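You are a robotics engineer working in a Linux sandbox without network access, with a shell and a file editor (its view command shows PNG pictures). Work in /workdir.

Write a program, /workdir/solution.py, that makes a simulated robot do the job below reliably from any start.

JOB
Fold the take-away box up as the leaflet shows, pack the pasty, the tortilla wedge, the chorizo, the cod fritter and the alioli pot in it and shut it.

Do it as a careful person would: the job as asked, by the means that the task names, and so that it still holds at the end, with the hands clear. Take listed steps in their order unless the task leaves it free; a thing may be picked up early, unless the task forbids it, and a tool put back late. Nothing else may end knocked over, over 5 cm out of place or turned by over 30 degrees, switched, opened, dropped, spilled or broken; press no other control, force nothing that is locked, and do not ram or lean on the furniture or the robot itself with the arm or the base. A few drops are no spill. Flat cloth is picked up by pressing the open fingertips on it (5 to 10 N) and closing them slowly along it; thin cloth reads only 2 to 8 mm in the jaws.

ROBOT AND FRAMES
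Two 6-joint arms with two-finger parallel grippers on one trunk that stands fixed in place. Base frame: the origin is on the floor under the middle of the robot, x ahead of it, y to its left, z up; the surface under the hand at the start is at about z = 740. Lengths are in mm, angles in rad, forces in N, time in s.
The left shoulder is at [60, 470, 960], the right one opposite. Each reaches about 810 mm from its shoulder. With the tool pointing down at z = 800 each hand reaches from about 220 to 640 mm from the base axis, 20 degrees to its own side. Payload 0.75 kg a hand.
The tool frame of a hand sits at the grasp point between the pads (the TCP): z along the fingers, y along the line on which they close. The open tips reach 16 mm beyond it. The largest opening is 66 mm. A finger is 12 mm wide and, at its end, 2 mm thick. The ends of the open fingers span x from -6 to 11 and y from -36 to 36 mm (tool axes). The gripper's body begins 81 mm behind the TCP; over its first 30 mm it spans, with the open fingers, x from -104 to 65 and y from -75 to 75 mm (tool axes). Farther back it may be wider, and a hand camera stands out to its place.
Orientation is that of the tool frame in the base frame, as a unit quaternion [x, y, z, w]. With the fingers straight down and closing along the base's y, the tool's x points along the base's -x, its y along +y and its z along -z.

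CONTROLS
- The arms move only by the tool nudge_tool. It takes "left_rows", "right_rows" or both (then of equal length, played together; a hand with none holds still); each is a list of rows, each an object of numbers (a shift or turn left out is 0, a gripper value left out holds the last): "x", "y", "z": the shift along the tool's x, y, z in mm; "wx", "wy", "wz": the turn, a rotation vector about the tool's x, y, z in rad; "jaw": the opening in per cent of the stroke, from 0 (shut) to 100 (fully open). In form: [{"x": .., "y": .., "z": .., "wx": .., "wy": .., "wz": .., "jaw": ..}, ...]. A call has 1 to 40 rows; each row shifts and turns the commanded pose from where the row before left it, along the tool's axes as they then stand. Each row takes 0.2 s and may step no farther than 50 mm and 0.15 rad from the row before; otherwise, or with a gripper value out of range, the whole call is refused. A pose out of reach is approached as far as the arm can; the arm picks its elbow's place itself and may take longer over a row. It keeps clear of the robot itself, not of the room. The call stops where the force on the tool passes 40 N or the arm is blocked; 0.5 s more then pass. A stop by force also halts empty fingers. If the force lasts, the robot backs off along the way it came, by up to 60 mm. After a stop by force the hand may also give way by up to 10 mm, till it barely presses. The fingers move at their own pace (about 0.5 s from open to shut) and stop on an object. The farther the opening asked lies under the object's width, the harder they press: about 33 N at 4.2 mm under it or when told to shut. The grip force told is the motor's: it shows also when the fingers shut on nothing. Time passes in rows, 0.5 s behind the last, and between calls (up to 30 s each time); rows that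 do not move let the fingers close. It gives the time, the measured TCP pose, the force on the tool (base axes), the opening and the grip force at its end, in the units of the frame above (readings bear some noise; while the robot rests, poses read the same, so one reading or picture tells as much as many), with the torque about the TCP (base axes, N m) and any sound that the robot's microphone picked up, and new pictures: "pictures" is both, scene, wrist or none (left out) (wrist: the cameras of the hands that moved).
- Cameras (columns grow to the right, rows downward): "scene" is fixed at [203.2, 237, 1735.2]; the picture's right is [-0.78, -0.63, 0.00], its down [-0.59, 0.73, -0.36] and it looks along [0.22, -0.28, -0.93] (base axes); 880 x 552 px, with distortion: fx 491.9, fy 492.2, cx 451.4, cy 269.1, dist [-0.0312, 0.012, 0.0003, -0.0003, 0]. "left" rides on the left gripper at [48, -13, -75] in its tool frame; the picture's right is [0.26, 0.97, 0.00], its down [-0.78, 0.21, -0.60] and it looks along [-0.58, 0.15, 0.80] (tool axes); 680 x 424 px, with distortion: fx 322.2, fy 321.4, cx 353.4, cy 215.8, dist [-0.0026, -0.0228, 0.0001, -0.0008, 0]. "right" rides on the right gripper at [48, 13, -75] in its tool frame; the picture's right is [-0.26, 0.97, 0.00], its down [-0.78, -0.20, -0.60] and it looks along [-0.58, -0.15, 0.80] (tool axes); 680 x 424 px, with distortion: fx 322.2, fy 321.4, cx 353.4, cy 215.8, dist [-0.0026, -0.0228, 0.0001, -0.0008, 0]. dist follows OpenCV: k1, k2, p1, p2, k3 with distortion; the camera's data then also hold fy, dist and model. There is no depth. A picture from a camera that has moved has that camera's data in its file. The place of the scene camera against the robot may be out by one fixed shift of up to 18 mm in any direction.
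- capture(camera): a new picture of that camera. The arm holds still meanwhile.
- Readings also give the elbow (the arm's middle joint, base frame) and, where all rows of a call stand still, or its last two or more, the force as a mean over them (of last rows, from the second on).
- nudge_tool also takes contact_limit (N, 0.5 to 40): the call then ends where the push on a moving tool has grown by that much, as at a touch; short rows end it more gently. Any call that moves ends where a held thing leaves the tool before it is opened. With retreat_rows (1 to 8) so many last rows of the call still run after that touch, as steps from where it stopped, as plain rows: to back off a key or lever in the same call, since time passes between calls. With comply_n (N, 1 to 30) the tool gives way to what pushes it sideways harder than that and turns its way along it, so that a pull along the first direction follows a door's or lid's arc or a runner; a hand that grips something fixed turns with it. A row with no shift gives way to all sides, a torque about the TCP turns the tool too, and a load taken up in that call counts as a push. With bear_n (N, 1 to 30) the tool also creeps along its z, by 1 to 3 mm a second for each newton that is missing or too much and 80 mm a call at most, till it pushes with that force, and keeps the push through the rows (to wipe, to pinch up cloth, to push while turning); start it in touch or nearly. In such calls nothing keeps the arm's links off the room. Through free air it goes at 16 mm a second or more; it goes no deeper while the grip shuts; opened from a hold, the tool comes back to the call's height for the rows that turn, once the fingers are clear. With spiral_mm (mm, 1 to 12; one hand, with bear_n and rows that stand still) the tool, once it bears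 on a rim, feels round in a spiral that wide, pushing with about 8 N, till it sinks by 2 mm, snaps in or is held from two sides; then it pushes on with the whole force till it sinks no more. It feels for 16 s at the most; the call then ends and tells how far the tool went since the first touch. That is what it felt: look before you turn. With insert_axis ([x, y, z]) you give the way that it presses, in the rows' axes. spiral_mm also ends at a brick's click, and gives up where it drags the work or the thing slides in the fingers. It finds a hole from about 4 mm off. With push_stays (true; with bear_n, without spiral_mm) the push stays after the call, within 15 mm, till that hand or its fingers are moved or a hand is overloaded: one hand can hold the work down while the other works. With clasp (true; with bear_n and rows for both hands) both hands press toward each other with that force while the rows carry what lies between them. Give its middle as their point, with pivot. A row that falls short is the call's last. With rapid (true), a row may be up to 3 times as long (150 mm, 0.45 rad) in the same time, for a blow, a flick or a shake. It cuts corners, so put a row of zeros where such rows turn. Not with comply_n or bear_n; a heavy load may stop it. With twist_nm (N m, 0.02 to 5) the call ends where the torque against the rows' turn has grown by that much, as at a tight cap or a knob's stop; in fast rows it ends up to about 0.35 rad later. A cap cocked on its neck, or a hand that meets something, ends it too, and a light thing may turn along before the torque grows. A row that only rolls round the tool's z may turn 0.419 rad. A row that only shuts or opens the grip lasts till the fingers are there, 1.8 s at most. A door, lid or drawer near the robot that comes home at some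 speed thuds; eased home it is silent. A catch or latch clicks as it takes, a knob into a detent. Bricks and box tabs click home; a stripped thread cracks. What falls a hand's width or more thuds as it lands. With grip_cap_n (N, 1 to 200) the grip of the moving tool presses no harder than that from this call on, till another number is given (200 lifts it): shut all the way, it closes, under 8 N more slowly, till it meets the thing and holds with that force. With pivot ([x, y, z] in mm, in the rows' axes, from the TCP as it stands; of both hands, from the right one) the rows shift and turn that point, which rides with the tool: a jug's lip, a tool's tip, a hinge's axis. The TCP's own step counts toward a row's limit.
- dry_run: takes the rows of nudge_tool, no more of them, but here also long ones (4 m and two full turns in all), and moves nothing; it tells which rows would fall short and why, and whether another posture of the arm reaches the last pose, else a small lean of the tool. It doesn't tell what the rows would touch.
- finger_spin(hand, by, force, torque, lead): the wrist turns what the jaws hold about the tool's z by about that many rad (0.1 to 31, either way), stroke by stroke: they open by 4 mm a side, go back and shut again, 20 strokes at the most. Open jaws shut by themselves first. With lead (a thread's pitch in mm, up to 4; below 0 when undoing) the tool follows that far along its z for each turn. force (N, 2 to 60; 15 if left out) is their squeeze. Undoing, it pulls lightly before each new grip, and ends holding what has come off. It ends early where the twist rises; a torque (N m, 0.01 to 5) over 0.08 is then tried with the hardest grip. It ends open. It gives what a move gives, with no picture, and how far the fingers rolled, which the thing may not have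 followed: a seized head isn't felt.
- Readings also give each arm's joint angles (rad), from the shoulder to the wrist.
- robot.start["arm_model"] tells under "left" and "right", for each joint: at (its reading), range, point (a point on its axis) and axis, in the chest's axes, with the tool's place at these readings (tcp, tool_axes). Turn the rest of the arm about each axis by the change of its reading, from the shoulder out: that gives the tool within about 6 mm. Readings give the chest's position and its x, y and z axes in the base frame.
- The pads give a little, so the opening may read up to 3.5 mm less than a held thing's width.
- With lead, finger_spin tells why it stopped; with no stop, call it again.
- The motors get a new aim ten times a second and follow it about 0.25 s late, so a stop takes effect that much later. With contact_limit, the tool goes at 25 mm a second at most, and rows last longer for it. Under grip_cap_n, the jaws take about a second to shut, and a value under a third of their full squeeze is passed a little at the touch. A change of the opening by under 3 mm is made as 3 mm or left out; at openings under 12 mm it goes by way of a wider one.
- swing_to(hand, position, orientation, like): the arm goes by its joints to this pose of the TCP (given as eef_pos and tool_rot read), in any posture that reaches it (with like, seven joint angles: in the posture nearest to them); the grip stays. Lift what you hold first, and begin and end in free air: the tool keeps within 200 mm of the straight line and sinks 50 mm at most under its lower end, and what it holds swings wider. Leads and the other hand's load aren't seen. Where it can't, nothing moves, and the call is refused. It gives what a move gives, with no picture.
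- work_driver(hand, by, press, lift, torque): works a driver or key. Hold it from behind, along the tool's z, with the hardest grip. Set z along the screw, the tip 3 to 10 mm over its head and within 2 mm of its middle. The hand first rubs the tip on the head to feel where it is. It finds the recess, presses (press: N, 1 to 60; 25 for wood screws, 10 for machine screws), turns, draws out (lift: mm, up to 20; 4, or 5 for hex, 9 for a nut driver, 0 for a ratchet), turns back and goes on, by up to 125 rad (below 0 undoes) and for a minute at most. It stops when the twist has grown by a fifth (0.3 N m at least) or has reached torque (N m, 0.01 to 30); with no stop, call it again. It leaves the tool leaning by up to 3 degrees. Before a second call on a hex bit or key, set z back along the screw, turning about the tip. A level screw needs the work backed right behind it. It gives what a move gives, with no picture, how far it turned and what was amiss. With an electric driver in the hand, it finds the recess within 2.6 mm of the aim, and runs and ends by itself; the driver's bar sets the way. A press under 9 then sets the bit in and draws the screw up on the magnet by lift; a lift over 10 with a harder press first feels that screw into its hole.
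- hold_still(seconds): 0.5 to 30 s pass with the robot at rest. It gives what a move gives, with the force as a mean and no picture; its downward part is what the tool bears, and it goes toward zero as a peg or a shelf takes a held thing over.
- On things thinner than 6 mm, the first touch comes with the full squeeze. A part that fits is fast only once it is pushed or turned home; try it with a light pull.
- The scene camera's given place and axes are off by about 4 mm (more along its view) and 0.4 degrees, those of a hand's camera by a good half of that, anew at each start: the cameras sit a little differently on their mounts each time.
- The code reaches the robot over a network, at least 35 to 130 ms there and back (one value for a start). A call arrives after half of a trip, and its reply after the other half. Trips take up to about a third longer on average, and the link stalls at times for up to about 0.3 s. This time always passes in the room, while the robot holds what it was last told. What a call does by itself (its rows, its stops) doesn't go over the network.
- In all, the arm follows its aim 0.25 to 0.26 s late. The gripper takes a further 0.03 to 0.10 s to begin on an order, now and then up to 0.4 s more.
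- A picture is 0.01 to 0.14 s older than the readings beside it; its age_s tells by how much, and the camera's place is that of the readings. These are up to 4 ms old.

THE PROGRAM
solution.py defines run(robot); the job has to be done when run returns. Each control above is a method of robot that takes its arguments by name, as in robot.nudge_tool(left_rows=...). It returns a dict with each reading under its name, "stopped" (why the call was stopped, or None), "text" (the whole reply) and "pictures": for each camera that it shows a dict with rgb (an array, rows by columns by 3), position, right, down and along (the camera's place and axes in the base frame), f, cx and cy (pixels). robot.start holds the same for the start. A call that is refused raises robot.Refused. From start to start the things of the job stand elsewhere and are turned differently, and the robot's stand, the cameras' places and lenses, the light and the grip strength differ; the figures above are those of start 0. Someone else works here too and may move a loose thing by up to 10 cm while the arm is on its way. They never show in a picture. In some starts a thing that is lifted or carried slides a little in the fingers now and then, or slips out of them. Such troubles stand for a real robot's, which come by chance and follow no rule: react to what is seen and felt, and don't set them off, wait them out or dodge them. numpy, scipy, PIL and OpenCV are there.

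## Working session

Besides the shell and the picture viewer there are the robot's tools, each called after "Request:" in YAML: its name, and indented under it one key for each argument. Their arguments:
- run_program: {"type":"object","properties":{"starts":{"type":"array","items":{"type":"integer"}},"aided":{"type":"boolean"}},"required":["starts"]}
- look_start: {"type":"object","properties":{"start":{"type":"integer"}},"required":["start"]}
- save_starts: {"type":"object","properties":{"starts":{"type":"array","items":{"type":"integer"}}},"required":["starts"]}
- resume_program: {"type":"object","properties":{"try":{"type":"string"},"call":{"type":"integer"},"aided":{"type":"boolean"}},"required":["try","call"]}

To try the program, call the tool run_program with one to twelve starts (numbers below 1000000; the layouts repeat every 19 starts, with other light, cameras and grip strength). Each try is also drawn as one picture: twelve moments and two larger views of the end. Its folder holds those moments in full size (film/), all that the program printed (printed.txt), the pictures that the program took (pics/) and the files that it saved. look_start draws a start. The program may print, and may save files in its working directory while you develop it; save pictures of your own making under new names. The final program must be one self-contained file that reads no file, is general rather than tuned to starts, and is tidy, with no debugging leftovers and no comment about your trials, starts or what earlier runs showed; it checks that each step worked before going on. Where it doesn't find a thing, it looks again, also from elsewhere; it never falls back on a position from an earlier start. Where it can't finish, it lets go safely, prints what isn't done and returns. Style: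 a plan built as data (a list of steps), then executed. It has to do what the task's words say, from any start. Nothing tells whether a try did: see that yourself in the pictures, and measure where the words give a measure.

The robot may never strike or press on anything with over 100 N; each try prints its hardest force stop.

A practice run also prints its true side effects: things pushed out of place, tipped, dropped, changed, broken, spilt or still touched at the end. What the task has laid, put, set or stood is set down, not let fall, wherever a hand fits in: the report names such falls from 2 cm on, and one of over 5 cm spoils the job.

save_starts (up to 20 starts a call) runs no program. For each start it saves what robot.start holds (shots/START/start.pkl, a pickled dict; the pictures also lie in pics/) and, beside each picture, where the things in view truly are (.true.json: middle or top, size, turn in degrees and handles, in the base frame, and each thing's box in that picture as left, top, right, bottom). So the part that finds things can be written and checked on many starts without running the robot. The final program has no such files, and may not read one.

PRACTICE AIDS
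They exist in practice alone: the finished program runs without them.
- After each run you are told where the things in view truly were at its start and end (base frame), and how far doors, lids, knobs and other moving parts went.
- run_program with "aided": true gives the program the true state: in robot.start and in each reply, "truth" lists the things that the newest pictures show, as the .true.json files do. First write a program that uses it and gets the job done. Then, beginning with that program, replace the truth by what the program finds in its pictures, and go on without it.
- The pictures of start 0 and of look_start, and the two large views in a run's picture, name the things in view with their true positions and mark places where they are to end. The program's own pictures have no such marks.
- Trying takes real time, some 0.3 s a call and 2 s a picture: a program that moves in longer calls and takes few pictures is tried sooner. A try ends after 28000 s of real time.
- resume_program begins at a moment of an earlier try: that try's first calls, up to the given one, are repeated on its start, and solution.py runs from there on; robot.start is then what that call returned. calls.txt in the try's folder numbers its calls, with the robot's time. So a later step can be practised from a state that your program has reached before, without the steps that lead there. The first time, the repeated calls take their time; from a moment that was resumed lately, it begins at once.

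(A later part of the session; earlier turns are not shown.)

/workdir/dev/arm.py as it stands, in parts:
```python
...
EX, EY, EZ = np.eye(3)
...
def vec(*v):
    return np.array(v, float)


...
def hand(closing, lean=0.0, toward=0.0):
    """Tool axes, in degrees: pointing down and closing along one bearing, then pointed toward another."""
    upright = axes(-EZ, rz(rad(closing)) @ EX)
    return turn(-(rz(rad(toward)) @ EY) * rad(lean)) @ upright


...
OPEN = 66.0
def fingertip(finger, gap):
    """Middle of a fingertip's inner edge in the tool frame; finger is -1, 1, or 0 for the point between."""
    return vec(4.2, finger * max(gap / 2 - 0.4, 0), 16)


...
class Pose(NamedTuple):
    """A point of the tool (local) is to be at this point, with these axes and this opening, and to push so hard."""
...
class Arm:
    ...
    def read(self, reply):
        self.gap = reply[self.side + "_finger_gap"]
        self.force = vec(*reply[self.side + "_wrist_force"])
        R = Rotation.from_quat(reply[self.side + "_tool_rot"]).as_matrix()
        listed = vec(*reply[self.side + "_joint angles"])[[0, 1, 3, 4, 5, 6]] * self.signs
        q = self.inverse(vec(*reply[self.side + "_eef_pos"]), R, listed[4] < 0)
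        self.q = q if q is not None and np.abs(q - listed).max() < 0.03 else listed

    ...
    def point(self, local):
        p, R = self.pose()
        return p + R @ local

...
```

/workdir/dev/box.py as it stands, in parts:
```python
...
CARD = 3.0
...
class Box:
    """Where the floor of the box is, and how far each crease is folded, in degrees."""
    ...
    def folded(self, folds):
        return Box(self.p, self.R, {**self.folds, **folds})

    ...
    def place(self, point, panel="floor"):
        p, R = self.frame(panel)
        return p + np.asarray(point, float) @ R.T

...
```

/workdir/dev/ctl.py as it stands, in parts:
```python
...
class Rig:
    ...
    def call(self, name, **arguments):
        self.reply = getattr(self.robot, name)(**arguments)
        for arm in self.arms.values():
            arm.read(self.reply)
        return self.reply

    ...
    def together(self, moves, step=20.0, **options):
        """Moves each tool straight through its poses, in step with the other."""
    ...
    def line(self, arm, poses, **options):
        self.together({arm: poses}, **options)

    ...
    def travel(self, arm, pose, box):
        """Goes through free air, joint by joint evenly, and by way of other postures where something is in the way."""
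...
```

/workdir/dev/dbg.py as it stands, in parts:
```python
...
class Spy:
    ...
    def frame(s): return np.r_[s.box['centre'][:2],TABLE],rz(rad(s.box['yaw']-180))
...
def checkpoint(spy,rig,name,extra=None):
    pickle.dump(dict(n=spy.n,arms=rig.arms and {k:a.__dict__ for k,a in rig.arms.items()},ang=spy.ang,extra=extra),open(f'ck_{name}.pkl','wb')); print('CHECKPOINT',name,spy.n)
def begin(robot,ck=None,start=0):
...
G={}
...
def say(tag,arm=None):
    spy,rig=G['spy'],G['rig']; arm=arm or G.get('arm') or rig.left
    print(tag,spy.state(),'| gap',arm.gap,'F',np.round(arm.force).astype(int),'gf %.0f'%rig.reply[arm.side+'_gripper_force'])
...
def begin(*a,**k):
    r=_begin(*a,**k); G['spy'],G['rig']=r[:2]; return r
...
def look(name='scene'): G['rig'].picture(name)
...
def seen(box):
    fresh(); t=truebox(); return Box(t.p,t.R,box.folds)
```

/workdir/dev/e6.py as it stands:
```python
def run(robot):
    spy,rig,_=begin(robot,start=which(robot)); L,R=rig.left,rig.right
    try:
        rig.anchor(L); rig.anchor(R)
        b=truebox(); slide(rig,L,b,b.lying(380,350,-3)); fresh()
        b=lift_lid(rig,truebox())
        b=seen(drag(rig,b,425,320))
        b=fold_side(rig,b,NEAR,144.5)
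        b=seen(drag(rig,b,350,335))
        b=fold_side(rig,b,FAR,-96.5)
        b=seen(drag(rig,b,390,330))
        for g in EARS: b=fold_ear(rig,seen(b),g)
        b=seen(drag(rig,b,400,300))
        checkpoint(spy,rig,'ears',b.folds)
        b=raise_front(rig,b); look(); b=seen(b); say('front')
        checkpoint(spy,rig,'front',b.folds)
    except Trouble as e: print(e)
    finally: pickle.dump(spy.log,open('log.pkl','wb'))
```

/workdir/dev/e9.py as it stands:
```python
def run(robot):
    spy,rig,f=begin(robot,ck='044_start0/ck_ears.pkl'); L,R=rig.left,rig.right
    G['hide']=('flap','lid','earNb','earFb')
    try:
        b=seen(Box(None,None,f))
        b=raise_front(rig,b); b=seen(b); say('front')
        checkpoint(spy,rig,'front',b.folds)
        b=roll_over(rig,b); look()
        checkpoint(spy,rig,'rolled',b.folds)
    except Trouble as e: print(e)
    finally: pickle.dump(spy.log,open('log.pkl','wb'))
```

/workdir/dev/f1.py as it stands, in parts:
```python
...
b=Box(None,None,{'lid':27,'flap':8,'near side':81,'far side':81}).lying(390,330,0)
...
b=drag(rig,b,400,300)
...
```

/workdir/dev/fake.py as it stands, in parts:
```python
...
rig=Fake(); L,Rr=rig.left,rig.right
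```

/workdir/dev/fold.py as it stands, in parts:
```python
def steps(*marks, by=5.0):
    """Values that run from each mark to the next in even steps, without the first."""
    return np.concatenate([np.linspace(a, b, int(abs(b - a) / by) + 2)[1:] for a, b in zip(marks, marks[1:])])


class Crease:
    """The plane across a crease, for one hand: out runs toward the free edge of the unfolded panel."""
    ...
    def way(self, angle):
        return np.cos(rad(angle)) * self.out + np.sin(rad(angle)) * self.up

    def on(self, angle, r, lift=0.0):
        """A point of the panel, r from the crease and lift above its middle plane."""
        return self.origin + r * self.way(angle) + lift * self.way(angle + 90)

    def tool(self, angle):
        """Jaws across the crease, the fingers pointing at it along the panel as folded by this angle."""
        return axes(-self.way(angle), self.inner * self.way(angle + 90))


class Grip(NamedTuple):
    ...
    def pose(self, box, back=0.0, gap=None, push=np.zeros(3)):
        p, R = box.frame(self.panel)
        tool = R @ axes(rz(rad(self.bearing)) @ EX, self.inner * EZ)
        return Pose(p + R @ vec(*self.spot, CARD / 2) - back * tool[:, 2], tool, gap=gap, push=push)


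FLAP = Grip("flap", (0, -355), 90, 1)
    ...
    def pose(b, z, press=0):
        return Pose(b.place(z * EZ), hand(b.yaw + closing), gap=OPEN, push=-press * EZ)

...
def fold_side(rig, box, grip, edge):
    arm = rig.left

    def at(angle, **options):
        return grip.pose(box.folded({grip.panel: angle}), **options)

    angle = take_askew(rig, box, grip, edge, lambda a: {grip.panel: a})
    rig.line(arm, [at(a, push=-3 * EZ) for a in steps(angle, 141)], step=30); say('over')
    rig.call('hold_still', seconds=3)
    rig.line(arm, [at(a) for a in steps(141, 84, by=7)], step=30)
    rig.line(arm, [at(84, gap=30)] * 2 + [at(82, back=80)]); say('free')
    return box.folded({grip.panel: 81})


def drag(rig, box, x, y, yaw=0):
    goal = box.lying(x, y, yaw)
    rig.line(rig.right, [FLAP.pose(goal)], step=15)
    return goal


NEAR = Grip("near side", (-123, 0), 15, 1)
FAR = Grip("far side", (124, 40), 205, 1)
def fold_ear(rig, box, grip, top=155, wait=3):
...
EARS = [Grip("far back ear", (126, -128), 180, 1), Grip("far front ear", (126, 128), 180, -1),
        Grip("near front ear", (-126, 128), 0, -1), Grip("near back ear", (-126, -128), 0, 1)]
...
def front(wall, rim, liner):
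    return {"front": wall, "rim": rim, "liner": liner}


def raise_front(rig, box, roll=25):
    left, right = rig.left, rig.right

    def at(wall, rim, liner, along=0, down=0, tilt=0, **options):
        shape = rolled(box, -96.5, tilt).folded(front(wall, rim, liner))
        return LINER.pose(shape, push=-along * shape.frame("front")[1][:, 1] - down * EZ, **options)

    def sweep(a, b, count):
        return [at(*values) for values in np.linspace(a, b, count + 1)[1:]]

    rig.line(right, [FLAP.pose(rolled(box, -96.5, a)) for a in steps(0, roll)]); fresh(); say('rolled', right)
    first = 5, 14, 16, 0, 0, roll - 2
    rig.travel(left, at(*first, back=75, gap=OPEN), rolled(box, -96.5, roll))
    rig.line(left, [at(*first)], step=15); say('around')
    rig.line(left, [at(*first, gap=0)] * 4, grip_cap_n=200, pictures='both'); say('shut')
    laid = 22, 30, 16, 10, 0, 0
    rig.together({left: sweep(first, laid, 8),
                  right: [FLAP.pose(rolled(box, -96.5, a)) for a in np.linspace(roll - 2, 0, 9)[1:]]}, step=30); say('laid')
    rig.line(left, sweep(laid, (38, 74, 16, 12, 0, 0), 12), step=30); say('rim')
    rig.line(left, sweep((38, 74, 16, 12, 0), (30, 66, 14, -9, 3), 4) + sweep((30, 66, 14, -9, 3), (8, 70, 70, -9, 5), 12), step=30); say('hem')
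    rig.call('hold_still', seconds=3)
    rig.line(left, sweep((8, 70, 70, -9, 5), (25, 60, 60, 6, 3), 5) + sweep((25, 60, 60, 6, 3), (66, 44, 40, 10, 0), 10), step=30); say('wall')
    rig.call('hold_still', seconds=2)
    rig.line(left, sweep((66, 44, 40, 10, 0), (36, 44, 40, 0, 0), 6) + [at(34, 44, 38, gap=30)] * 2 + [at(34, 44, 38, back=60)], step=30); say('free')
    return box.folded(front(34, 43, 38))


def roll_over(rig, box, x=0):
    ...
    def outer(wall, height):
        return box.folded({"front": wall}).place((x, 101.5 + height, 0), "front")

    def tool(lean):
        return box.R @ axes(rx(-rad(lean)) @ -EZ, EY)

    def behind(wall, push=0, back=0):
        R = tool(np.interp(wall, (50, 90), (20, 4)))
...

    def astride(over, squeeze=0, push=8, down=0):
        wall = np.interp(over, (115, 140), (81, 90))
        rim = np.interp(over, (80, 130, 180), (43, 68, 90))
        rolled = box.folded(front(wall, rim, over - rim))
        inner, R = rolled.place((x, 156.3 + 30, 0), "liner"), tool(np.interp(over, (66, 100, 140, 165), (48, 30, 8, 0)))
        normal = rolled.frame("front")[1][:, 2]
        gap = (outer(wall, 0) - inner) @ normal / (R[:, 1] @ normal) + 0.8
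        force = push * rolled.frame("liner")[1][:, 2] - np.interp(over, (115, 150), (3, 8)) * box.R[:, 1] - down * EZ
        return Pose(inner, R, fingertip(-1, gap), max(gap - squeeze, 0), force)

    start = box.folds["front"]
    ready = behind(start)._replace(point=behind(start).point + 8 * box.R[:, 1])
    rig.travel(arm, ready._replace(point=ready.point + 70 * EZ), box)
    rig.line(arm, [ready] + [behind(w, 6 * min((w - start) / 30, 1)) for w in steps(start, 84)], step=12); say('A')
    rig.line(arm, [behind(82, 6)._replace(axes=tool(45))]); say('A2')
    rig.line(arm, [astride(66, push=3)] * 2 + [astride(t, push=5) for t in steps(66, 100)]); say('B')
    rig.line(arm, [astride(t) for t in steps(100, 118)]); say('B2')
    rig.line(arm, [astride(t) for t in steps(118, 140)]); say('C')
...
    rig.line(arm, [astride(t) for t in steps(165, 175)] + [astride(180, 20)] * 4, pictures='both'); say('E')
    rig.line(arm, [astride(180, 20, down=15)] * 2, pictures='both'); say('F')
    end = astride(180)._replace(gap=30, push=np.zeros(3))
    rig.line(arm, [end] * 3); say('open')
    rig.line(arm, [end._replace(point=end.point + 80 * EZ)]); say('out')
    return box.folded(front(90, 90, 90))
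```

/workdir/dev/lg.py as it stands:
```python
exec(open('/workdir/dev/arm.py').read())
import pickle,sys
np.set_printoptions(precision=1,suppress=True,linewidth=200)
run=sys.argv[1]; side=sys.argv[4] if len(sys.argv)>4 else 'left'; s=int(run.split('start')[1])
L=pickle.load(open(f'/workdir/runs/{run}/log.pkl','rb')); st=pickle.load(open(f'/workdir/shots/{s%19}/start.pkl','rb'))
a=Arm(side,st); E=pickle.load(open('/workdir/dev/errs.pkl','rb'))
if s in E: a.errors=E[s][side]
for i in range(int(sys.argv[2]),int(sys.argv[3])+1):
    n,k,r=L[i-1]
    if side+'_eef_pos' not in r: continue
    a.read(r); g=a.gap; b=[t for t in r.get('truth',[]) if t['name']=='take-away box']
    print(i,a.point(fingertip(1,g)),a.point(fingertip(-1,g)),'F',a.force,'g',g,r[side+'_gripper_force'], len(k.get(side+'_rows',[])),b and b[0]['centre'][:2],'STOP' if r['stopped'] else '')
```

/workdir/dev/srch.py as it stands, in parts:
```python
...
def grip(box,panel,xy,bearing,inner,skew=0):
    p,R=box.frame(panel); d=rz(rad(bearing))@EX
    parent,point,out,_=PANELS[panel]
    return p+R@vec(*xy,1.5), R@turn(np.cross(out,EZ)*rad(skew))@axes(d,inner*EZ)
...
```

```bash
cd /workdir/dev; python3 - <<'E'
s=open('fold.py').read()
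i=s.index("    laid = 22,"); j=s.index("    rig.call('hold_still', seconds=2)")
s=s[:i]+'''    laid = 3, 13, 52, 0, 3, 0
    rig.together({left: sweep(first, laid, 8),
                  right: [FLAP.pose(rolled(box, -96.5, a)) for a in np.linspace(roll - 2, 0, 9)[1:]]}, step=30); say('laid')
    rig.line(left, sweep(laid[:5], (2, 12, 68, 0, 4), 3) + sweep((2, 12, 68, 0, 4), (22, 13, 64, 10, 0), 5), step=30); say('liner')
    rig.line(left, sweep((22, 13, 64, 10, 0), (34, 46, 66, 14, 0), 9), step=30); say('rim')
    rig.line(left, sweep((34, 46, 66, 14, 0), (8, 72, 66, 14, 3), 6), step=30); say('hem')
    rig.call('hold_still', seconds=3)
    rig.line(left, sweep((8, 72, 66, 14, 3), (25, 60, 58, 10, 0), 5) + sweep((25, 60, 58, 10, 0), (66, 44, 40, 10, 0), 10), step=30); say('wall')
'''+s[j:]
i=s.index('    def astride'); j=s.index('    end = astride')
s=s[:i]+'''    def astride(over, squeeze=0, push=8, down=0):
        rim = np.interp(over, (80, 150, 180), (43, 82, 90))
        rolled = box.folded(front(90, rim, over - rim))
        inner, R = rolled.place((x, 156.3 + 28, 0), "liner"), tool(np.interp(over, (66, 100, 140, 165), (48, 30, 8, 0)))
        normal = box.R[:, 1]
        gap = (outer(90, 0) - inner) @ normal / (R[:, 1] @ normal) + 0.8
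        force = push * rolled.frame("liner")[1][:, 2] - 10 * normal - down * EZ
        return Pose(inner + R[:, 1] * (gap - 0.8), R, fingertip(1, gap), max(gap - squeeze, 0), force)

    start = box.folds["front"]
    ready = behind(start)._replace(point=behind(start).point + 8 * box.R[:, 1])
    rig.travel(arm, ready._replace(point=ready.point + 70 * EZ), box)
    rig.line(arm, [ready] + [behind(w, 10 * min((w - start) / 30, 1)) for w in steps(start, 90)], step=12); say('A')
    first = astride(68, push=2)
    rig.line(arm, [first._replace(local=fingertip(1, g), gap=g) for g in steps(OPEN, OPEN - 1, first.gap, by=6)]); say('A2')
    rig.line(arm, [astride(t, push=5) for t in steps(68, 100)]); say('B')
    rig.line(arm, [astride(t) for t in steps(100, 118)]); say('B2')
    rig.line(arm, [astride(t) for t in steps(118, 140)]); say('C')
    rig.line(arm, [astride(t) for t in steps(140, 165)]); say('D')
    rig.line(arm, [astride(t) for t in steps(165, 175)] + [astride(180, 20)] * 4, pictures='both'); say('E')
'''+s[j:]
open('fold.py','w').write(s)
E
../build.sh arm.py ctl.py box.py fold.py dbg.py e9.py
```

```text
(no output)
```

Request:
resume_program:
  try: "044_start0"
  call: 74
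  aided: true

```text
start 0: the program ran to its end; ended at 270 s after 23 calls; force stops 0; side effects: tapas box roll is still touched; tapas box inner is still touched; tapas box flap is still touched; picture: runs/052_start0/film.png
truly, at the start (base frame, mm): take-away box middle [458.0, 229.0, 741.0], turned 180.0 degrees; pasty middle [328.0, -305.0, 754.0], turned -86.0 degrees; take-away box inside top [458.0, 227.0, 743.0], turned 180.0 degrees; tortilla wedge middle [390.0, -305.0, 757.0], turned -90.0 degrees; chorizo middle [452.0, -305.0, 756.0], turned -96.0 degrees; cod fritter middle [510.0, -305.0, 758.0], turned -82.0 degrees; alioli pot middle [572.0, -305.0, 759.0], turned -90.0 degrees; black order tray middle [450.0, -305.0, 746.0], turned -90.0 degrees; take-away box right back ear middle [338.0, 104.0, 741.0], turned to 0.0 degrees (shut 90.0, open 0.0); take-away box right lid wing middle [347.0, -20.0, 741.0], turned to 0.0 degrees (shut 90.0, open 0.0); take-away box lid flap middle [458.0, -133.0, 741.0], turned to 0.0 degrees (shut 90.0, open 0.0); take-away box back wall middle [458.0, 103.0, 741.0], turned to -0.0 degrees (shut 90.0, open 0.0); take-away box lid middle [458.0, -17.0, 741.0], turned to 0.0 degrees (shut 90.0, open 0.0); take-away box right side middle [338.0, 229.0, 741.0], turned to 0.0 degrees (shut 90.0, open 0.0); take-away box left lid wing middle [569.0, -21.0, 741.0], turned to 0.0 degrees (shut 90.0, open 0.0); take-away box left back ear middle [578.0, 104.0, 741.0], turned to 0.0 degrees (shut 90.0, open 0.0)
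truly, at the end (base frame, mm): take-away box middle [399.0, 302.0, 748.0], turned -179.0 degrees; pasty middle [328.0, -305.0, 754.0], turned -86.0 degrees; take-away box inside top [399.0, 300.0, 749.0], turned -179.0 degrees; tortilla wedge middle [390.0, -305.0, 757.0], turned -90.0 degrees; chorizo middle [452.0, -305.0, 756.0], turned -96.0 degrees; cod fritter middle [510.0, -305.0, 758.0], turned -82.0 degrees; alioli pot middle [572.0, -305.0, 759.0], turned -90.0 degrees; take-away box front wall middle [396.0, 408.0, 777.0], turned to 76.3 degrees (shut 90.0, open 0.0); take-away box lid flap middle [405.0, -37.0, 838.0], turned to 7.9 degrees (shut 90.0, open 0.0); take-away box wall top middle [396.0, 413.0, 804.0], turned to -0.9 degrees (shut 90.0, open 0.0); take-away box inner wall middle [397.0, 400.0, 827.0], turned to 46.4 degrees (shut 90.0, open 0.0); take-away box left front ear middle [470.0, 402.0, 783.0], turned to 85.9 degrees (shut 90.0, open 0.0); take-away box right front ear middle [324.0, 399.0, 783.0], turned to 86.3 degrees (shut 90.0, open 0.0); take-away box lid middle [403.0, 66.0, 784.0], turned to 26.5 degrees (shut 90.0, open 0.0); take-away box left side middle [500.0, 303.0, 771.0], turned to 77.9 degrees (shut 90.0, open 0.0); take-away box right side middle [297.0, 298.0, 771.0], turned to 78.8 degrees (shut 90.0, open 0.0)
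truly, parts that move: take-away box right back ear turns from 90 (shut) to 0 (open) degrees: 0 at the start, 0 to 86.4 on the way, 86.4 at the end; take-away box right lid wing turns from 90 (shut) to 0 (open) degrees: 0 at the start, 0 to 0 on the way, 0 at the end; take-away box lid flap turns from 90 (shut) to 0 (open) degrees: 0 at the start, 0 to 8.1 on the way, 7.9 at the end; take-away box back wall turns from 90 (shut) to 0 (open) degrees: -0 at the start, -0 to 0.2 on the way, 0.2 at the end; take-away box lid turns from 90 (shut) to 0 (open) degrees: 0 at the start, 0 to 31.1 on the way, 26.5 at the end; take-away box right side turns from 90 (shut) to 0 (open) degrees: 0 at the start, 0 to 79.4 on the way, 78.8 at the end; take-away box left lid wing turns from 90 (shut) to 0 (open) degrees: 0 at the start, 0 to 0 on the way, 0 at the end; take-away box left back ear turns from 90 (shut) to 0 (open) degrees: 0 at the start, 0 to 82.5 on the way, 82.5 at the end
rolled #77 box [389, 304, 781] y179 t24 sideN=79 sideF=79 | gap 1.7 F [ 5  5 -6] gf 33
around #80 box [389, 303, 781] y180 t24 earFf=84 earNf=86 | gap 65.8 F [0 2 4] gf 0
shut #81 box [389, 304, 780] y179 t23 front=5 top=13 earFf=84 earNf=86 inner=14 | gap 2.0 F [0 0 5] gf 33
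laid #82 box [399, 304, 743] y-180 t1 front=4 top=14 earFf=84 earNf=86 inner=48 | gap 2.0 F [-8 -2  5] gf 33
liner #83 box [400, 301, 743] y-179 t1 front=18 top=14 earFf=84 earNf=86 inner=66 | gap 1.7 F [-1  5  0] gf 33
rim #84 box [401, 299, 741] y-179 t0 sideN=79 sideF=79 front=34 top=14 earFf=84 earNf=86 inner=99 | gap 1.7 F [-4 12  6] gf 33
hem #85 box [402, 298, 741] y-179 t0 sideN=79 sideF=79 front=14 top=12 earFf=84 earNf=86 inner=121 | gap 2.0 F [-1 11  8] gf 33
wall #87 box [401, 297, 741] y-179 t0 sideN=79 sideF=79 front=62 top=5 earFf=84 earNf=86 inner=84 | gap 2.0 F [-5 11  8] gf 33
free #89 box [397, 302, 742] y-179 t0 front=32 earFf=84 earNf=86 inner=69 | gap 29.7 F [ 0  1 -6] gf 0
front #90 box [397, 303, 742] y-179 t0 front=32 earFf=84 earNf=86 inner=69 | gap 29.7 F [ 0  0 -5] gf 0
CHECKPOINT front 90
A #92 box [397, 301, 753] y-179 t6 sideN=79 sideF=79 front=73 earFf=85 earNf=86 inner=69 | gap 66.1 F [-6  8  2] gf 1
A2 #93 box [397, 300, 761] y-179 t8 sideN=79 sideF=78 front=36 earFf=84 earNf=86 inner=69 | gap 47.3 F [-5 -1  3] gf 0
B #94 box [397, 301, 761] y-179 t8 sideN=79 sideF=78 front=43 earFf=84 earNf=86 inner=69 | gap 41.4 F [ 7  1 -6] gf 1
B2 #95 box [397, 301, 760] y-179 t8 sideN=79 sideF=78 front=51 earFf=84 earNf=86 inner=71 | gap 37.5 F [ 3  2 -5] gf 0
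C #96 box [398, 302, 757] y-179 t7 sideN=79 sideF=78 front=68 earFf=84 earNf=86 inner=70 | gap 29.1 F [-4  2  0] gf 6
stopped in row 6 (left hand): the held thing left the tool; the commanded pose is now the measured one
```

```bash
cd /workdir/dev
python3 - <<'E'
s=open('fold.py').read()
i=s.index("    rig.line(arm, [at(a, push=-3 * EZ) for a in steps(angle, 141)]"); j=s.index('def drag')
s=s[:i]+'''    rig.line(arm, [at(a, push=-3 * EZ) for a in steps(angle, 125)], step=30); say('over')
    rig.line(arm, [at(a) for a in steps(125, 68, by=7)], step=30)
    rig.line(arm, [at(68, gap=30)] * 2 + [at(66, back=80)]); say('free')
    return box.folded({grip.panel: 64})


def iron_side(rig, box, panel, top=153):
    arm = rig.left
    crease = Crease(box, panel, 1)
    R = box.R @ hand(90)
    lead = vec(-0.6 if R[:, 0] @ crease.out > 0 else 8.9, 0, 16)

    def at(angle, force=0.0, shift=0):
        return Pose(crease.on(angle, 38, -CARD / 2) + shift, R, lead, OPEN, force * crease.way(angle + 90))

    rig.travel(arm, at(90, shift=45 * crease.out + 45 * EZ), box)
    rig.line(arm, [at(90, shift=45 * crease.out - 5 * EZ)] + [at(a, 8 * min((a - 70) / 50, 1)) for a in steps(85, top)]); say('iron')
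    for _ in range(2):
        miss = (at(top).point - arm.point(lead)) @ crease.way(top + 90); print('miss %.1f' % miss)
        if miss > 1:
            shift = miss * crease.way(top + 90) + (shift if _ else 0)
            rig.line(arm, [at(top, 8, shift)]); say('iron')
        else:
            break
    rig.call('hold_still', seconds=3); say('held')
    rig.line(arm, [at(a) for a in steps(top, 85, by=8)] + [at(85, shift=15 * crease.out), at(85, shift=15 * crease.out + 50 * EZ)], step=30); say('free')
    return box.folded({panel: 88})


'''+s[j:]
i=s.index("    laid = 3, 13"); j=s.index("    rig.call('hold_still', seconds=2)")
s=s[:i]+'''    laid = 22, 30, 16, 12, 0, 0
    rig.together({left: sweep(first, laid, 8),
                  right: [FLAP.pose(rolled(box, -96.5, a)) for a in np.linspace(roll - 2, 0, 9)[1:]]}, step=30); say('laid')
    rig.line(left, sweep(laid, (38, 74, 16, 12, 0, 0), 12), step=30); say('rim')
    rig.line(left, sweep((38, 74, 16, 12, 0), (14, 118, 14, 8, 3), 10), step=30); say('hem')
    rig.call('hold_still', seconds=3)
    rig.line(left, sweep((14, 118, 14, 8, 3), (30, 104, 10, 10, 0), 4) + sweep((30, 104, 10, 10, 0), (66, 76, 5, 10, 0), 9), step=30); say('wall')
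'''+s[j:]
s=s.replace('''sweep((66, 44, 40, 10, 0), (36, 44, 40, 0, 0), 6) + [at(34, 44, 38, gap=30)] * 2 + [at(34, 44, 38, back=60)]''','''sweep((66, 76, 5, 10, 0), (34, 70, 5, 0, 0), 6) + [at(32, 70, 5, gap=30)] * 2 + [at(32, 70, 5, back=60)]''').replace('front(34, 43, 38)','front(32, 70, 5)')
s=s.replace("R = tool(np.interp(wall, (50, 90), (20, 4)))","R = tool(4)")
s=s.replace("rim = np.interp(over, (80, 150, 180), (43, 82, 90))","rim = min(over - 5, 86)")
open('fold.py','w').write(s)
s=open('e6.py').read()
s=s.replace("b=fold_side(rig,b,NEAR,144.5)","b=fold_side(rig,b,NEAR,144.5); b=iron_side(rig,seen(b),'near side')").replace("b=fold_side(rig,b,FAR,-96.5)","b=fold_side(rig,b,FAR,-96.5); b=iron_side(rig,seen(b),'far side')")
s=s.replace("        checkpoint(spy,rig,'front',b.folds)\n","        checkpoint(spy,rig,'front',b.folds)\n        b=roll_over(rig,b); look()\n        checkpoint(spy,rig,'rolled',b.folds)\n")
s=s.replace("        b=seen(drag(rig,b,425,320))","        G['hide']=('flap','lid'); checkpoint(spy,rig,'lid',b.folds)\n        b=seen(drag(rig,b,425,320))").replace("        checkpoint(spy,rig,'ears',b.folds)","        G['hide']+=('earNb','earFb'); checkpoint(spy,rig,'ears',b.folds)")
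open('e6.py','w').write(s)
E
cat f1.py | head -40; ../build.sh arm.py ctl.py box.py fold.py dbg.py e6.py
```

```text
from fake import *
rig.call=lambda *a,**k:None
b=Box(None,None,{'lid':27,'flap':8,'near side':81,'far side':81}).lying(390,330,0)
rig.travel(Rr,FLAP.pose(b),None); rig.travel(L,FAR.pose(b,back=80),None)
for g in EARS: b=check(g.panel,fold_ear,rig,b,g)
b=drag(rig,b,400,300)
b=check('front',raise_front,rig,b)
for s in (1,-1):
    ns['SIGN']=s; check('roll',roll_over,rig,b)
```

Request:
run_program:
  starts: [0]
  aided: true

```text
start 0: the program ran to its end; ended at 202 s after 72 calls; force stops 0; side effects: tapas box flap is still touched; picture: runs/053_start0/film.png
truly, at the start (base frame, mm): take-away box middle [458.0, 229.0, 741.0], turned 180.0 degrees; pasty middle [328.0, -305.0, 754.0], turned -86.0 degrees; take-away box inside top [458.0, 227.0, 743.0], turned 180.0 degrees; tortilla wedge middle [390.0, -305.0, 757.0], turned -90.0 degrees; chorizo middle [452.0, -305.0, 756.0], turned -96.0 degrees; cod fritter middle [510.0, -305.0, 758.0], turned -82.0 degrees; alioli pot middle [572.0, -305.0, 759.0], turned -90.0 degrees; black order tray middle [450.0, -305.0, 746.0], turned -90.0 degrees; take-away box right back ear middle [338.0, 104.0, 741.0], turned to 0.0 degrees (shut 90.0, open 0.0); take-away box right lid wing middle [347.0, -20.0, 741.0], turned to 0.0 degrees (shut 90.0, open 0.0); take-away box lid flap middle [458.0, -133.0, 741.0], turned to 0.0 degrees (shut 90.0, open 0.0); take-away box back wall middle [458.0, 103.0, 741.0], turned to -0.0 degrees (shut 90.0, open 0.0); take-away box lid middle [458.0, -17.0, 741.0], turned to 0.0 degrees (shut 90.0, open 0.0); take-away box right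 side middle [338.0, 229.0, 741.0], turned to 0.0 degrees (shut 90.0, open 0.0); take-away box left lid wing middle [569.0, -21.0, 741.0], turned to 0.0 degrees (shut 90.0, open 0.0); take-away box left back ear middle [578.0, 104.0, 741.0], turned to 0.0 degrees (shut 90.0, open 0.0)
truly, at the end (base frame, mm): take-away box middle [439.0, 331.0, 745.0], turned 173.0 degrees; pasty middle [328.0, -305.0, 754.0], turned -86.0 degrees; take-away box inside top [439.0, 329.0, 747.0], turned 173.0 degrees; tortilla wedge middle [390.0, -305.0, 757.0], turned -90.0 degrees; cod fritter middle [510.0, -305.0, 758.0], turned -82.0 degrees; alioli pot middle [572.0, -305.0, 759.0], turned -90.0 degrees; take-away box lid flap middle [395.0, -8.0, 837.0], turned to 8.8 degrees (shut 90.0, open 0.0); take-away box right side middle [326.0, 344.0, 759.0], turned to 46.9 degrees (shut 90.0, open 0.0); take-away box front wall middle [454.0, 455.0, 745.0], turned to 0.6 degrees (shut 90.0, open 0.0); take-away box wall top middle [457.0, 483.0, 746.0], turned to -0.0 degrees (shut 90.0, open 0.0); take-away box lid middle [410.0, 95.0, 786.0], turned to 25.0 degrees (shut 90.0, open 0.0); take-away box inner wall middle [460.0, 509.0, 746.0], turned to -0.0 degrees (shut 90.0, open 0.0); take-away box left lid wing middle [519.0, 79.0, 791.0], turned to 0.0 degrees (shut 90.0, open 0.0); take-away box right lid wing middle [299.0, 105.0, 783.0], turned to 0.0 degrees (shut 90.0, open 0.0); take-away box right back ear middle [312.0, 220.0, 759.0], turned to 0.0 degrees (shut 90.0, open 0.0); take-away box left front ear middle [574.0, 443.0, 750.0], turned to 0.6 degrees (shut 90.0, open 0.0)
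truly, parts that move: take-away box right back ear turns from 90 (shut) to 0 (open) degrees: 0 at the start, 0 to 0 on the way, 0 at the end; take-away box right lid wing turns from 90 (shut) to 0 (open) degrees: 0 at the start, 0 to 0 on the way, 0 at the end; take-away box lid flap turns from 90 (shut) to 0 (open) degrees: 0 at the start, 0 to 8.8 on the way, 8.8 at the end; take-away box back wall turns from 90 (shut) to 0 (open) degrees: -0 at the start, -0 to 1.9 on the way, 0 at the end; take-away box lid turns from 90 (shut) to 0 (open) degrees: 0 at the start, 0 to 56.6 on the way, 25 at the end; take-away box right side turns from 90 (shut) to 0 (open) degrees: 0 at the start, 0 to 123.7 on the way, 46.9 at the end; take-away box left lid wing turns from 90 (shut) to 0 (open) degrees: 0 at the start, 0 to 0 on the way, 0 at the end; take-away box left back ear turns from 90 (shut) to 0 (open) degrees: 0 at the start, 0 to 0.9 on the way, 0.9 at the end
raised #15 box [405, 313, 741] y-176 t0 flap=4 lid=28 | gap 66.1 F [ -2 -11   0] gf 0
back #16 box [405, 314, 741] y-176 t0 lid=7 | gap 66.1 F [1 1 3] gf 0
top #17 box [405, 314, 741] y-176 t0 lid=57 | gap 66.1 F [ -8 -10  -1] gf 0
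held #19 box [405, 314, 741] y-176 t0 flap=8 lid=26 | gap 2.0 F [1 1 3] gf 34
lid #20 box [405, 313, 742] y-176 t0 flap=8 lid=26 | gap 1.7 F [0 0 3] gf 33
CHECKPOINT lid 20
rolled #24 box [432, 322, 797] y-179 t24 sideF=3 | gap 2.0 F [-11  -6   1] gf 33
around #27 box [435, 323, 800] y-179 t25  | gap 66.1 F [ 1 -3  1] gf 0
shut #28 box [447, 322, 799] y179 t25 sideN=21 | gap 3.4 F [1 1 4] gf 33
laid #29 box [427, 323, 741] y179 t0 sideN=63 | gap 2.2 F [-10   7  22] gf 33
over #30 box [426, 324, 741] y179 t0 sideN=124 | gap 1.7 F [ 0  2 15] gf 33
free #32 box [427, 323, 741] y179 t0 sideN=62 | gap 29.7 F [ 0  1 -6] gf 0
iron #35 box [459, 318, 742] y175 t0 sideN=110 | gap 65.8 F [-8  2  4] gf 0
miss -0.8
held #36 box [460, 318, 742] y175 t0 sideN=110 | gap 65.8 F [-7  2  3] gf 0
free #37 box [461, 321, 745] y174 t2 sideN=62 | gap 65.8 F [-1  1 -5] gf 0
rolled #41 box [398, 332, 788] y170 t29 sideN=61 | gap 1.7 F [ 3  6 -5] gf 33
around #44 box [399, 328, 781] y169 t24  | gap 65.8 F [14  0 -1] gf 0
shut #45 box [391, 332, 786] y172 t27  | gap 0.0 F [ 9 -2 -1] gf 24
laid #46 box [404, 337, 743] y172 t1  | gap 0.0 F [3 0 3] gf 23
over #47 box [404, 337, 743] y172 t1 sideN=61 | gap 0.0 F [2 0 3] gf 24
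free #49 box [404, 337, 743] y172 t1  | gap 30.0 F [-13  -1   2] gf 0
iron #52 box [404, 338, 743] y172 t1  | gap 66.1 F [ 3 -1  2] gf 0
miss -12.2
held #53 box [404, 338, 743] y172 t1  | gap 66.1 F [ 2 -1  2] gf 0
free #54 box [404, 338, 742] y172 t1  | gap 66.1 F [-2  1 -5] gf 0
over #60 box [408, 333, 743] y178 t1  | gap 0.0 F [-9  4  1] gf 26
free #62 box [408, 333, 743] y178 t1 sideN=61 | gap 26.0 F [ 0  0 -5] gf 0
over #66 box [408, 333, 742] y178 t1 sideN=61 | gap 0.0 F [-9  1  2] gf 26
free #68 box [408, 333, 742] y178 t0 sideN=61 | gap 26.0 F [-1  0 -5] gf 0
stopped in row 15 (left hand): the held thing left the tool; the commanded pose is now the measured one
```

```bash
cd /workdir/dev; python3 - <<'E'
s=open('fold.py').read()
i=s.index("    rig.line(arm, [at(a, push=-3 * EZ) for a in steps(angle, 125)]"); j=s.index('def drag')
s=s[:i]+'''    rig.line(arm, [at(a, push=-3 * EZ) for a in steps(angle, 138)], step=30); say('over')

    def pressed(angle, force, gap=14):
        return Pose(box.folded({grip.panel: angle}).place((*grip.spot, 0), grip.panel), at(138).axes,
                    fingertip(-grip.inner, gap), gap, -force * EZ)

    rig.line(arm, [pressed(140, 8), pressed(146, 12), pressed(153, 16), pressed(153, 16)]); say('pressed')
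    rig.call('hold_still', seconds=3)
    rig.line(arm, [pressed(146, 10), at(138, push=-5 * EZ, gap=0)] + [at(138, push=-3 * EZ)] * 2 + [at(a) for a in steps(138, 90, by=7)], step=30)
    rig.line(arm, [at(90, gap=30)] * 2 + [at(88, back=80)]); say('free')
    return box.folded({grip.panel: 88})


'''+s[j:]
open('fold.py','w').write(s)
open('e9.py','w').write('''def run(robot):
    spy,rig,f=begin(robot,ck='053_start0/ck_lid.pkl'); L,R=rig.left,rig.right
    G['hide']=('flap','lid')
    try:
        b=seen(Box(None,None,f))
        b=seen(drag(rig,b,425,320))
        b=fold_side(rig,b,NEAR,144.5)
        b=seen(drag(rig,b,350,335))
        b=fold_side(rig,b,FAR,-96.5)
        b=seen(drag(rig,b,390,330))
        for g in EARS: b=fold_ear(rig,seen(b),g)
        b=seen(drag(rig,b,400,300))
        G['hide']+=('earNb','earFb'); checkpoint(spy,rig,'ears',b.folds)
        b=raise_front(rig,b); b=seen(b); say('front')
        checkpoint(spy,rig,'front',b.folds)
        b=roll_over(rig,b); look()
        checkpoint(spy,rig,'rolled',b.folds)
    except Trouble as e: print(e)
    finally: pickle.dump(spy.log,open('log.pkl','wb'))
''')
E
../build.sh arm.py ctl.py box.py fold.py dbg.py e9.py
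```

```text
(no output)
```

Request:
resume_program:
  try: "053_start0"
  call: 20
  aided: true

```text
start 0: the program ran to its end; ended at 275 s after 81 calls; force stops 0; side effects: tapas box front is still touched; tapas box inner is still touched; tapas box flap is still touched; picture: runs/054_start0/film.png
truly, at the start (base frame, mm): take-away box middle [458.0, 229.0, 741.0], turned 180.0 degrees; pasty middle [328.0, -305.0, 754.0], turned -86.0 degrees; take-away box inside top [458.0, 227.0, 743.0], turned 180.0 degrees; tortilla wedge middle [390.0, -305.0, 757.0], turned -90.0 degrees; chorizo middle [452.0, -305.0, 756.0], turned -96.0 degrees; cod fritter middle [510.0, -305.0, 758.0], turned -82.0 degrees; alioli pot middle [572.0, -305.0, 759.0], turned -90.0 degrees; black order tray middle [450.0, -305.0, 746.0], turned -90.0 degrees; take-away box right back ear middle [338.0, 104.0, 741.0], turned to 0.0 degrees (shut 90.0, open 0.0); take-away box right lid wing middle [347.0, -20.0, 741.0], turned to 0.0 degrees (shut 90.0, open 0.0); take-away box lid flap middle [458.0, -133.0, 741.0], turned to 0.0 degrees (shut 90.0, open 0.0); take-away box back wall middle [458.0, 103.0, 741.0], turned to -0.0 degrees (shut 90.0, open 0.0); take-away box lid middle [458.0, -17.0, 741.0], turned to 0.0 degrees (shut 90.0, open 0.0); take-away box right side middle [338.0, 229.0, 741.0], turned to 0.0 degrees (shut 90.0, open 0.0); take-away box left lid wing middle [569.0, -21.0, 741.0], turned to 0.0 degrees (shut 90.0, open 0.0); take-away box left back ear middle [578.0, 104.0, 741.0], turned to 0.0 degrees (shut 90.0, open 0.0)
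truly, at the end (base frame, mm): take-away box middle [398.0, 304.0, 792.0], turned -179.0 degrees; pasty middle [328.0, -305.0, 754.0], turned -86.0 degrees; take-away box inside top [398.0, 302.0, 793.0], turned -179.0 degrees; tortilla wedge middle [390.0, -305.0, 757.0], turned -90.0 degrees; chorizo middle [452.0, -305.0, 756.0], turned -96.0 degrees; cod fritter middle [510.0, -305.0, 758.0], turned -82.0 degrees; alioli pot middle [572.0, -305.0, 759.0], turned -90.0 degrees; take-away box lid flap middle [403.0, -35.0, 839.0], turned to 11.2 degrees (shut 90.0, open 0.0); take-away box inner wall middle [397.0, 396.0, 867.0], turned to 38.1 degrees (shut 90.0, open 0.0); take-away box front wall middle [397.0, 414.0, 841.0], turned to 46.3 degrees (shut 90.0, open 0.0); take-away box wall top middle [397.0, 422.0, 864.0], turned to 78.9 degrees (shut 90.0, open 0.0); take-away box left front ear middle [472.0, 382.0, 843.0], turned to 112.5 degrees (shut 90.0, open 0.0); take-away box right front ear middle [326.0, 384.0, 844.0], turned to 103.5 degrees (shut 90.0, open 0.0); take-away box lid middle [401.0, 70.0, 792.0], turned to 34.5 degrees (shut 90.0, open 0.0); take-away box left side middle [500.0, 300.0, 814.0], turned to 78.2 degrees (shut 90.0, open 0.0); take-away box right side middle [299.0, 297.0, 816.0], turned to 82.3 degrees (shut 90.0, open 0.0)
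truly, parts that move: take-away box right back ear turns from 90 (shut) to 0 (open) degrees: 0 at the start, -14.4 to 152.3 on the way, 87.1 at the end; take-away box right lid wing turns from 90 (shut) to 0 (open) degrees: 0 at the start, 0 to 0 on the way, 0 at the end; take-away box lid flap turns from 90 (shut) to 0 (open) degrees: 0 at the start, 0 to 11.2 on the way, 11.2 at the end; take-away box back wall turns from 90 (shut) to 0 (open) degrees: -0 at the start, -0 to 2.4 on the way, 0.2 at the end; take-away box lid turns from 90 (shut) to 0 (open) degrees: 0 at the start, 0 to 56.6 on the way, 34.5 at the end; take-away box right side turns from 90 (shut) to 0 (open) degrees: 0 at the start, 0 to 141.4 on the way, 82.3 at the end; take-away box left lid wing turns from 90 (shut) to 0 (open) degrees: 0 at the start, 0 to 0 on the way, 0 at the end; take-away box left back ear turns from 90 (shut) to 0 (open) degrees: 0 at the start, -1.2 to 147.2 on the way, 84.3 at the end
94, 332, 741] y180 t0 sideN=82 earFf=84 earNf=86 | gap 25.8 F [-1 -1 -5] gf 0
over #73 box [394, 332, 742] y180 t0 earNb=152 sideN=88 earFb=84 earNf=86 | gap 1.7 F [ 5 -1 -2] gf 33
free #75 box [392, 332, 742] y-180 t0 earNb=87 sideN=82 earFb=84 sideF=80 | gap 25.8 F [-1  0 -5] gf 0
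CHECKPOINT ears 77
rolled #79 box [391, 304, 781] y180 t24 sideN=82 sideF=80 earNf=86 | gap 1.7 F [ 5  5 -6] gf 33
around #81 box [391, 303, 781] y180 t24 earFf=84 earNf=86 | gap 65.8 F [2 1 3] gf 0
shut #82 box [391, 303, 780] y179 t24 front=4 top=13 earFf=84 earNf=86 inner=15 | gap 2.0 F [-1 -2  4] gf 33
laid #83 box [403, 299, 742] y-180 t0 front=23 top=26 earFf=84 earNf=86 inner=17 | gap 2.0 F [-6  3  5] gf 33
rim #84 box [402, 299, 741] y-179 t0 sideN=82 sideF=80 front=36 top=77 earFf=84 earNf=86 inner=15 | gap 1.7 F [-4  9  5] gf 33
hem #85 box [402, 299, 741] y-179 t0 sideN=82 sideF=80 front=12 top=120 earFf=87 earNf=87 inner=14 | gap 1.7 F [-5  8  7] gf 33
wall #87 box [402, 299, 741] y-179 t0 sideN=81 sideF=79 front=58 top=85 earFf=84 earNf=86 inner=5 | gap 2.0 F [-5 10  5] gf 33
free #89 box [398, 302, 742] y-179 t0 front=29 top=69 earFf=84 earNf=86 inner=4 | gap 29.7 F [ 0  0 -6] gf 0
front #90 box [398, 302, 742] y-179 t0 front=29 top=69 earFf=84 earNf=86 inner=4 | gap 29.7 F [ 0  1 -6] gf 0
CHECKPOINT front 90
A #92 box [398, 302, 742] y-179 t0 sideN=81 sideF=79 front=90 top=60 earFf=104 earNf=101 inner=4 | gap 66.1 F [-7  8  3] gf 1
A2 #93 box [403, 292, 744] y-178 t1 sideN=81 sideF=79 front=42 top=95 earFf=84 earNf=86 inner=10 | gap 51.8 F [-5 11  2] gf 25
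B #94 box [403, 292, 741] y-178 t0 sideN=85 sideF=84 front=54 top=100 earFf=106 earNf=103 inner=11 | gap 50.4 F [5 8 2] gf 29
B2 #95 box [403, 292, 741] y-178 t0 sideN=88 sideF=87 front=60 top=96 earFf=135 earNf=134 inner=17 | gap 49.6 F [-2  4  3] gf 26
C #96 box [402, 295, 742] y-178 t0 sideN=89 sideF=89 front=63 top=93 earFf=150 earNf=150 inner=19 | gap 49.3 F [-2  2  0] gf 32
D #97 box [401, 296, 741] y-178 t0 sideN=90 sideF=89 front=64 top=80 earFf=151 earNf=151 inner=35 | gap 47.6 F [-8  2  7] gf 27
E #98 box [402, 297, 741] y-179 t0 sideN=88 sideF=88 front=63 top=80 earFf=141 earNf=138 inner=36 | gap 47.3 F [ 0 -2  8] gf 33
open #99 box [402, 298, 741] y-179 t0 sideN=88 sideF=88 front=63 top=80 earFf=140 earNf=137 inner=36 | gap 47.3 F [ 6 -3  8] gf 32
out #100 box [398, 304, 792] y-179 t16 sideN=82 sideF=78 front=46 top=79 earFf=113 earNf=104 inner=38 | gap 47.0 F [-2  0 -7] gf 32
CHECKPOINT rolled 101
```

```bash
cd /workdir; head -22 runs/054_start0/printed.txt; cd dev; python3 lg.py 054_start0 70 74; sed -n '/^def roll_over/,$p' fold.py
```

```text
rolled #25 box [432, 321, 797] y-179 t24 sideF=3 | gap 2.0 F [-11  -6   1] gf 33
around #28 box [434, 322, 800] y-179 t25  | gap 66.1 F [0 0 3] gf 0
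shut #29 box [446, 322, 799] y179 t25 back=2 sideN=22 | gap 3.4 F [ 2 -2  1] gf 32
laid #30 box [429, 321, 741] y179 t0 sideN=63 | gap 2.2 F [-12   7  23] gf 33
over #31 box [423, 323, 741] y180 t0 sideN=137 | gap 1.7 F [-1  1 15] gf 33
pressed #32 box [424, 323, 741] y179 t0 earNb=-14 sideN=141 earNf=-14 | gap 14.6 F [-6  1 23] gf 4
free #35 box [424, 323, 742] y179 t0 sideN=82 | gap 29.7 F [ 0  1 -6] gf 0
rolled #39 box [347, 338, 785] y178 t27 sideN=81 | gap 1.7 F [ 4  6 -4] gf 34
around #42 box [348, 337, 785] y178 t27  | gap 65.5 F [13  0 -3] gf 0
shut #43 box [346, 337, 784] y178 t26 sideF=26 | gap 2.2 F [ 6 -1  0] gf 33
laid #44 box [357, 340, 742] y179 t0 sideF=64 | gap 2.0 F [3 1 4] gf 33
over #45 box [357, 340, 741] y179 t0 sideF=137 | gap 2.0 F [0 2 9] gf 33
pressed #46 box [356, 340, 741] y179 t0 sideF=139 earFf=-7 | gap 14.0 F [ 8  1 15] gf 6
free #49 box [357, 339, 742] y179 t0 sideF=80 | gap 29.7 F [ 0  0 -6] gf 0
over #55 box [396, 334, 743] y179 t1 sideN=81 earFb=147 sideF=88 | gap 2.0 F [-8  2  1] gf 33
free #57 box [393, 333, 742] y179 t0 sideN=81 earFb=84 sideF=80 | gap 25.8 F [ 0  0 -5] gf 0
over #61 box [396, 332, 742] y179 t0 sideF=84 earFf=146 | gap 2.5 F [-10   3   2] gf 33
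free #63 box [396, 331, 742] y180 t0 sideF=81 earFf=84 | gap 25.8 F [ 0  0 -5] gf 0
over #67 box [396, 332, 742] y179 t0 sideN=87 earFf=84 earNf=151 | gap 2.0 F [ 8 -1 -4] gf 33
free #69 box [394, 332, 741] y180 t0 sideN=82 earFf=84 earNf=86 | gap 25.8 F [-1 -1 -5] gf 0
over #73 box [394, 332, 742] y180 t0 earNb=152 sideN=88 earFb=84 earNf=86 | gap 1.7 F [ 5 -1 -2] gf 33
free #75 box [392, 332, 742] y-180 t0 earNb=87 sideN=82 earFb=84 sideF=80 | gap 25.8 F [-1  0 -5] gf 0
70 [399.6 430.6 857.8] [399.5 402.9 849.5] F [ 0.1  0.9 -5.6] g 29.7 0.2 1 [398.0, 302.0] 
71 [395.6 453.4 828. ] [396.7 388.6 832.8] F [ 2.2 -1.1  3.2] g 65.8 0.1 12 [398.0, 303.0] 
72 [395.8 404.5 776.4] [397.3 339.4 781.3] F [-6.8  7.7  2.9] g 66.1 1.0 18 [398.0, 302.0] 
73 [396.3 413.2 765.8] [396.8 378.1 802.8] F [-4.7 11.3  2.1] g 51.8 25.0 10 [403.0, 292.0] 
74 [397.3 410.2 763.2] [398.2 367.4 788.2] F [5.1 8.  1.7] g 50.4 29.2 7 [403.0, 292.0] 
def roll_over(rig, box, x=0):
    arm = rig.left

    def outer(wall, height):
        return box.folded({"front": wall}).place((x, 101.5 + height, 0), "front")

    def tool(lean):
        return box.R @ axes(rx(-rad(lean)) @ -EZ, EY)

    def behind(wall, push=0, back=0):
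        R = tool(4)
        return Pose(outer(wall, 49) + (np.interp(wall, (30, 90), (9, 13)) - back) * R[:, 2], R, fingertip(1, OPEN), OPEN,
                    -push * (box.R[:, 1] + 0.25 * EZ))

    def astride(over, squeeze=0, push=8, down=0):
        rim = min(over - 5, 86)
        rolled = box.folded(front(90, rim, over - rim))
        inner, R = rolled.place((x, 156.3 + 28, 0), "liner"), tool(np.interp(over, (66, 100, 140, 165), (48, 30, 8, 0)))
        normal = box.R[:, 1]
        gap = (outer(90, 0) - inner) @ normal / (R[:, 1] @ normal) + 0.8
        force = push * rolled.frame("liner")[1][:, 2] - 10 * normal - down * EZ
        return Pose(inner + R[:, 1] * (gap - 0.8), R, fingertip(1, gap), max(gap - squeeze, 0), force)

    start = box.folds["front"]
    ready = behind(start)._replace(point=behind(start).point + 8 * box.R[:, 1])
    rig.travel(arm, ready._replace(point=ready.point + 70 * EZ), box)
    rig.line(arm, [ready] + [behind(w, 10 * min((w - start) / 30, 1)) for w in steps(start, 90)], step=12); say('A')
    first = astride(68, push=2)
    rig.line(arm, [first._replace(local=fingertip(1, g), gap=g) for g in steps(OPEN, OPEN - 1, first.gap, by=6)]); say('A2')
    rig.line(arm, [astride(t, push=5) for t in steps(68, 100)]); say('B')
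    rig.line(arm, [astride(t) for t in steps(100, 118)]); say('B2')
    rig.line(arm, [astride(t) for t in steps(118, 140)]); say('C')
    rig.line(arm, [astride(t) for t in steps(140, 165)]); say('D')
    rig.line(arm, [astride(t) for t in steps(165, 175)] + [astride(180, 20)] * 4, pictures='both'); say('E')
    end = astride(180)._replace(gap=30, push=np.zeros(3))
    rig.line(arm, [end] * 3); say('open')
    rig.line(arm, [end._replace(point=end.point + 80 * EZ)]); say('out')
    return box.folded(front(90, 90, 90))
```

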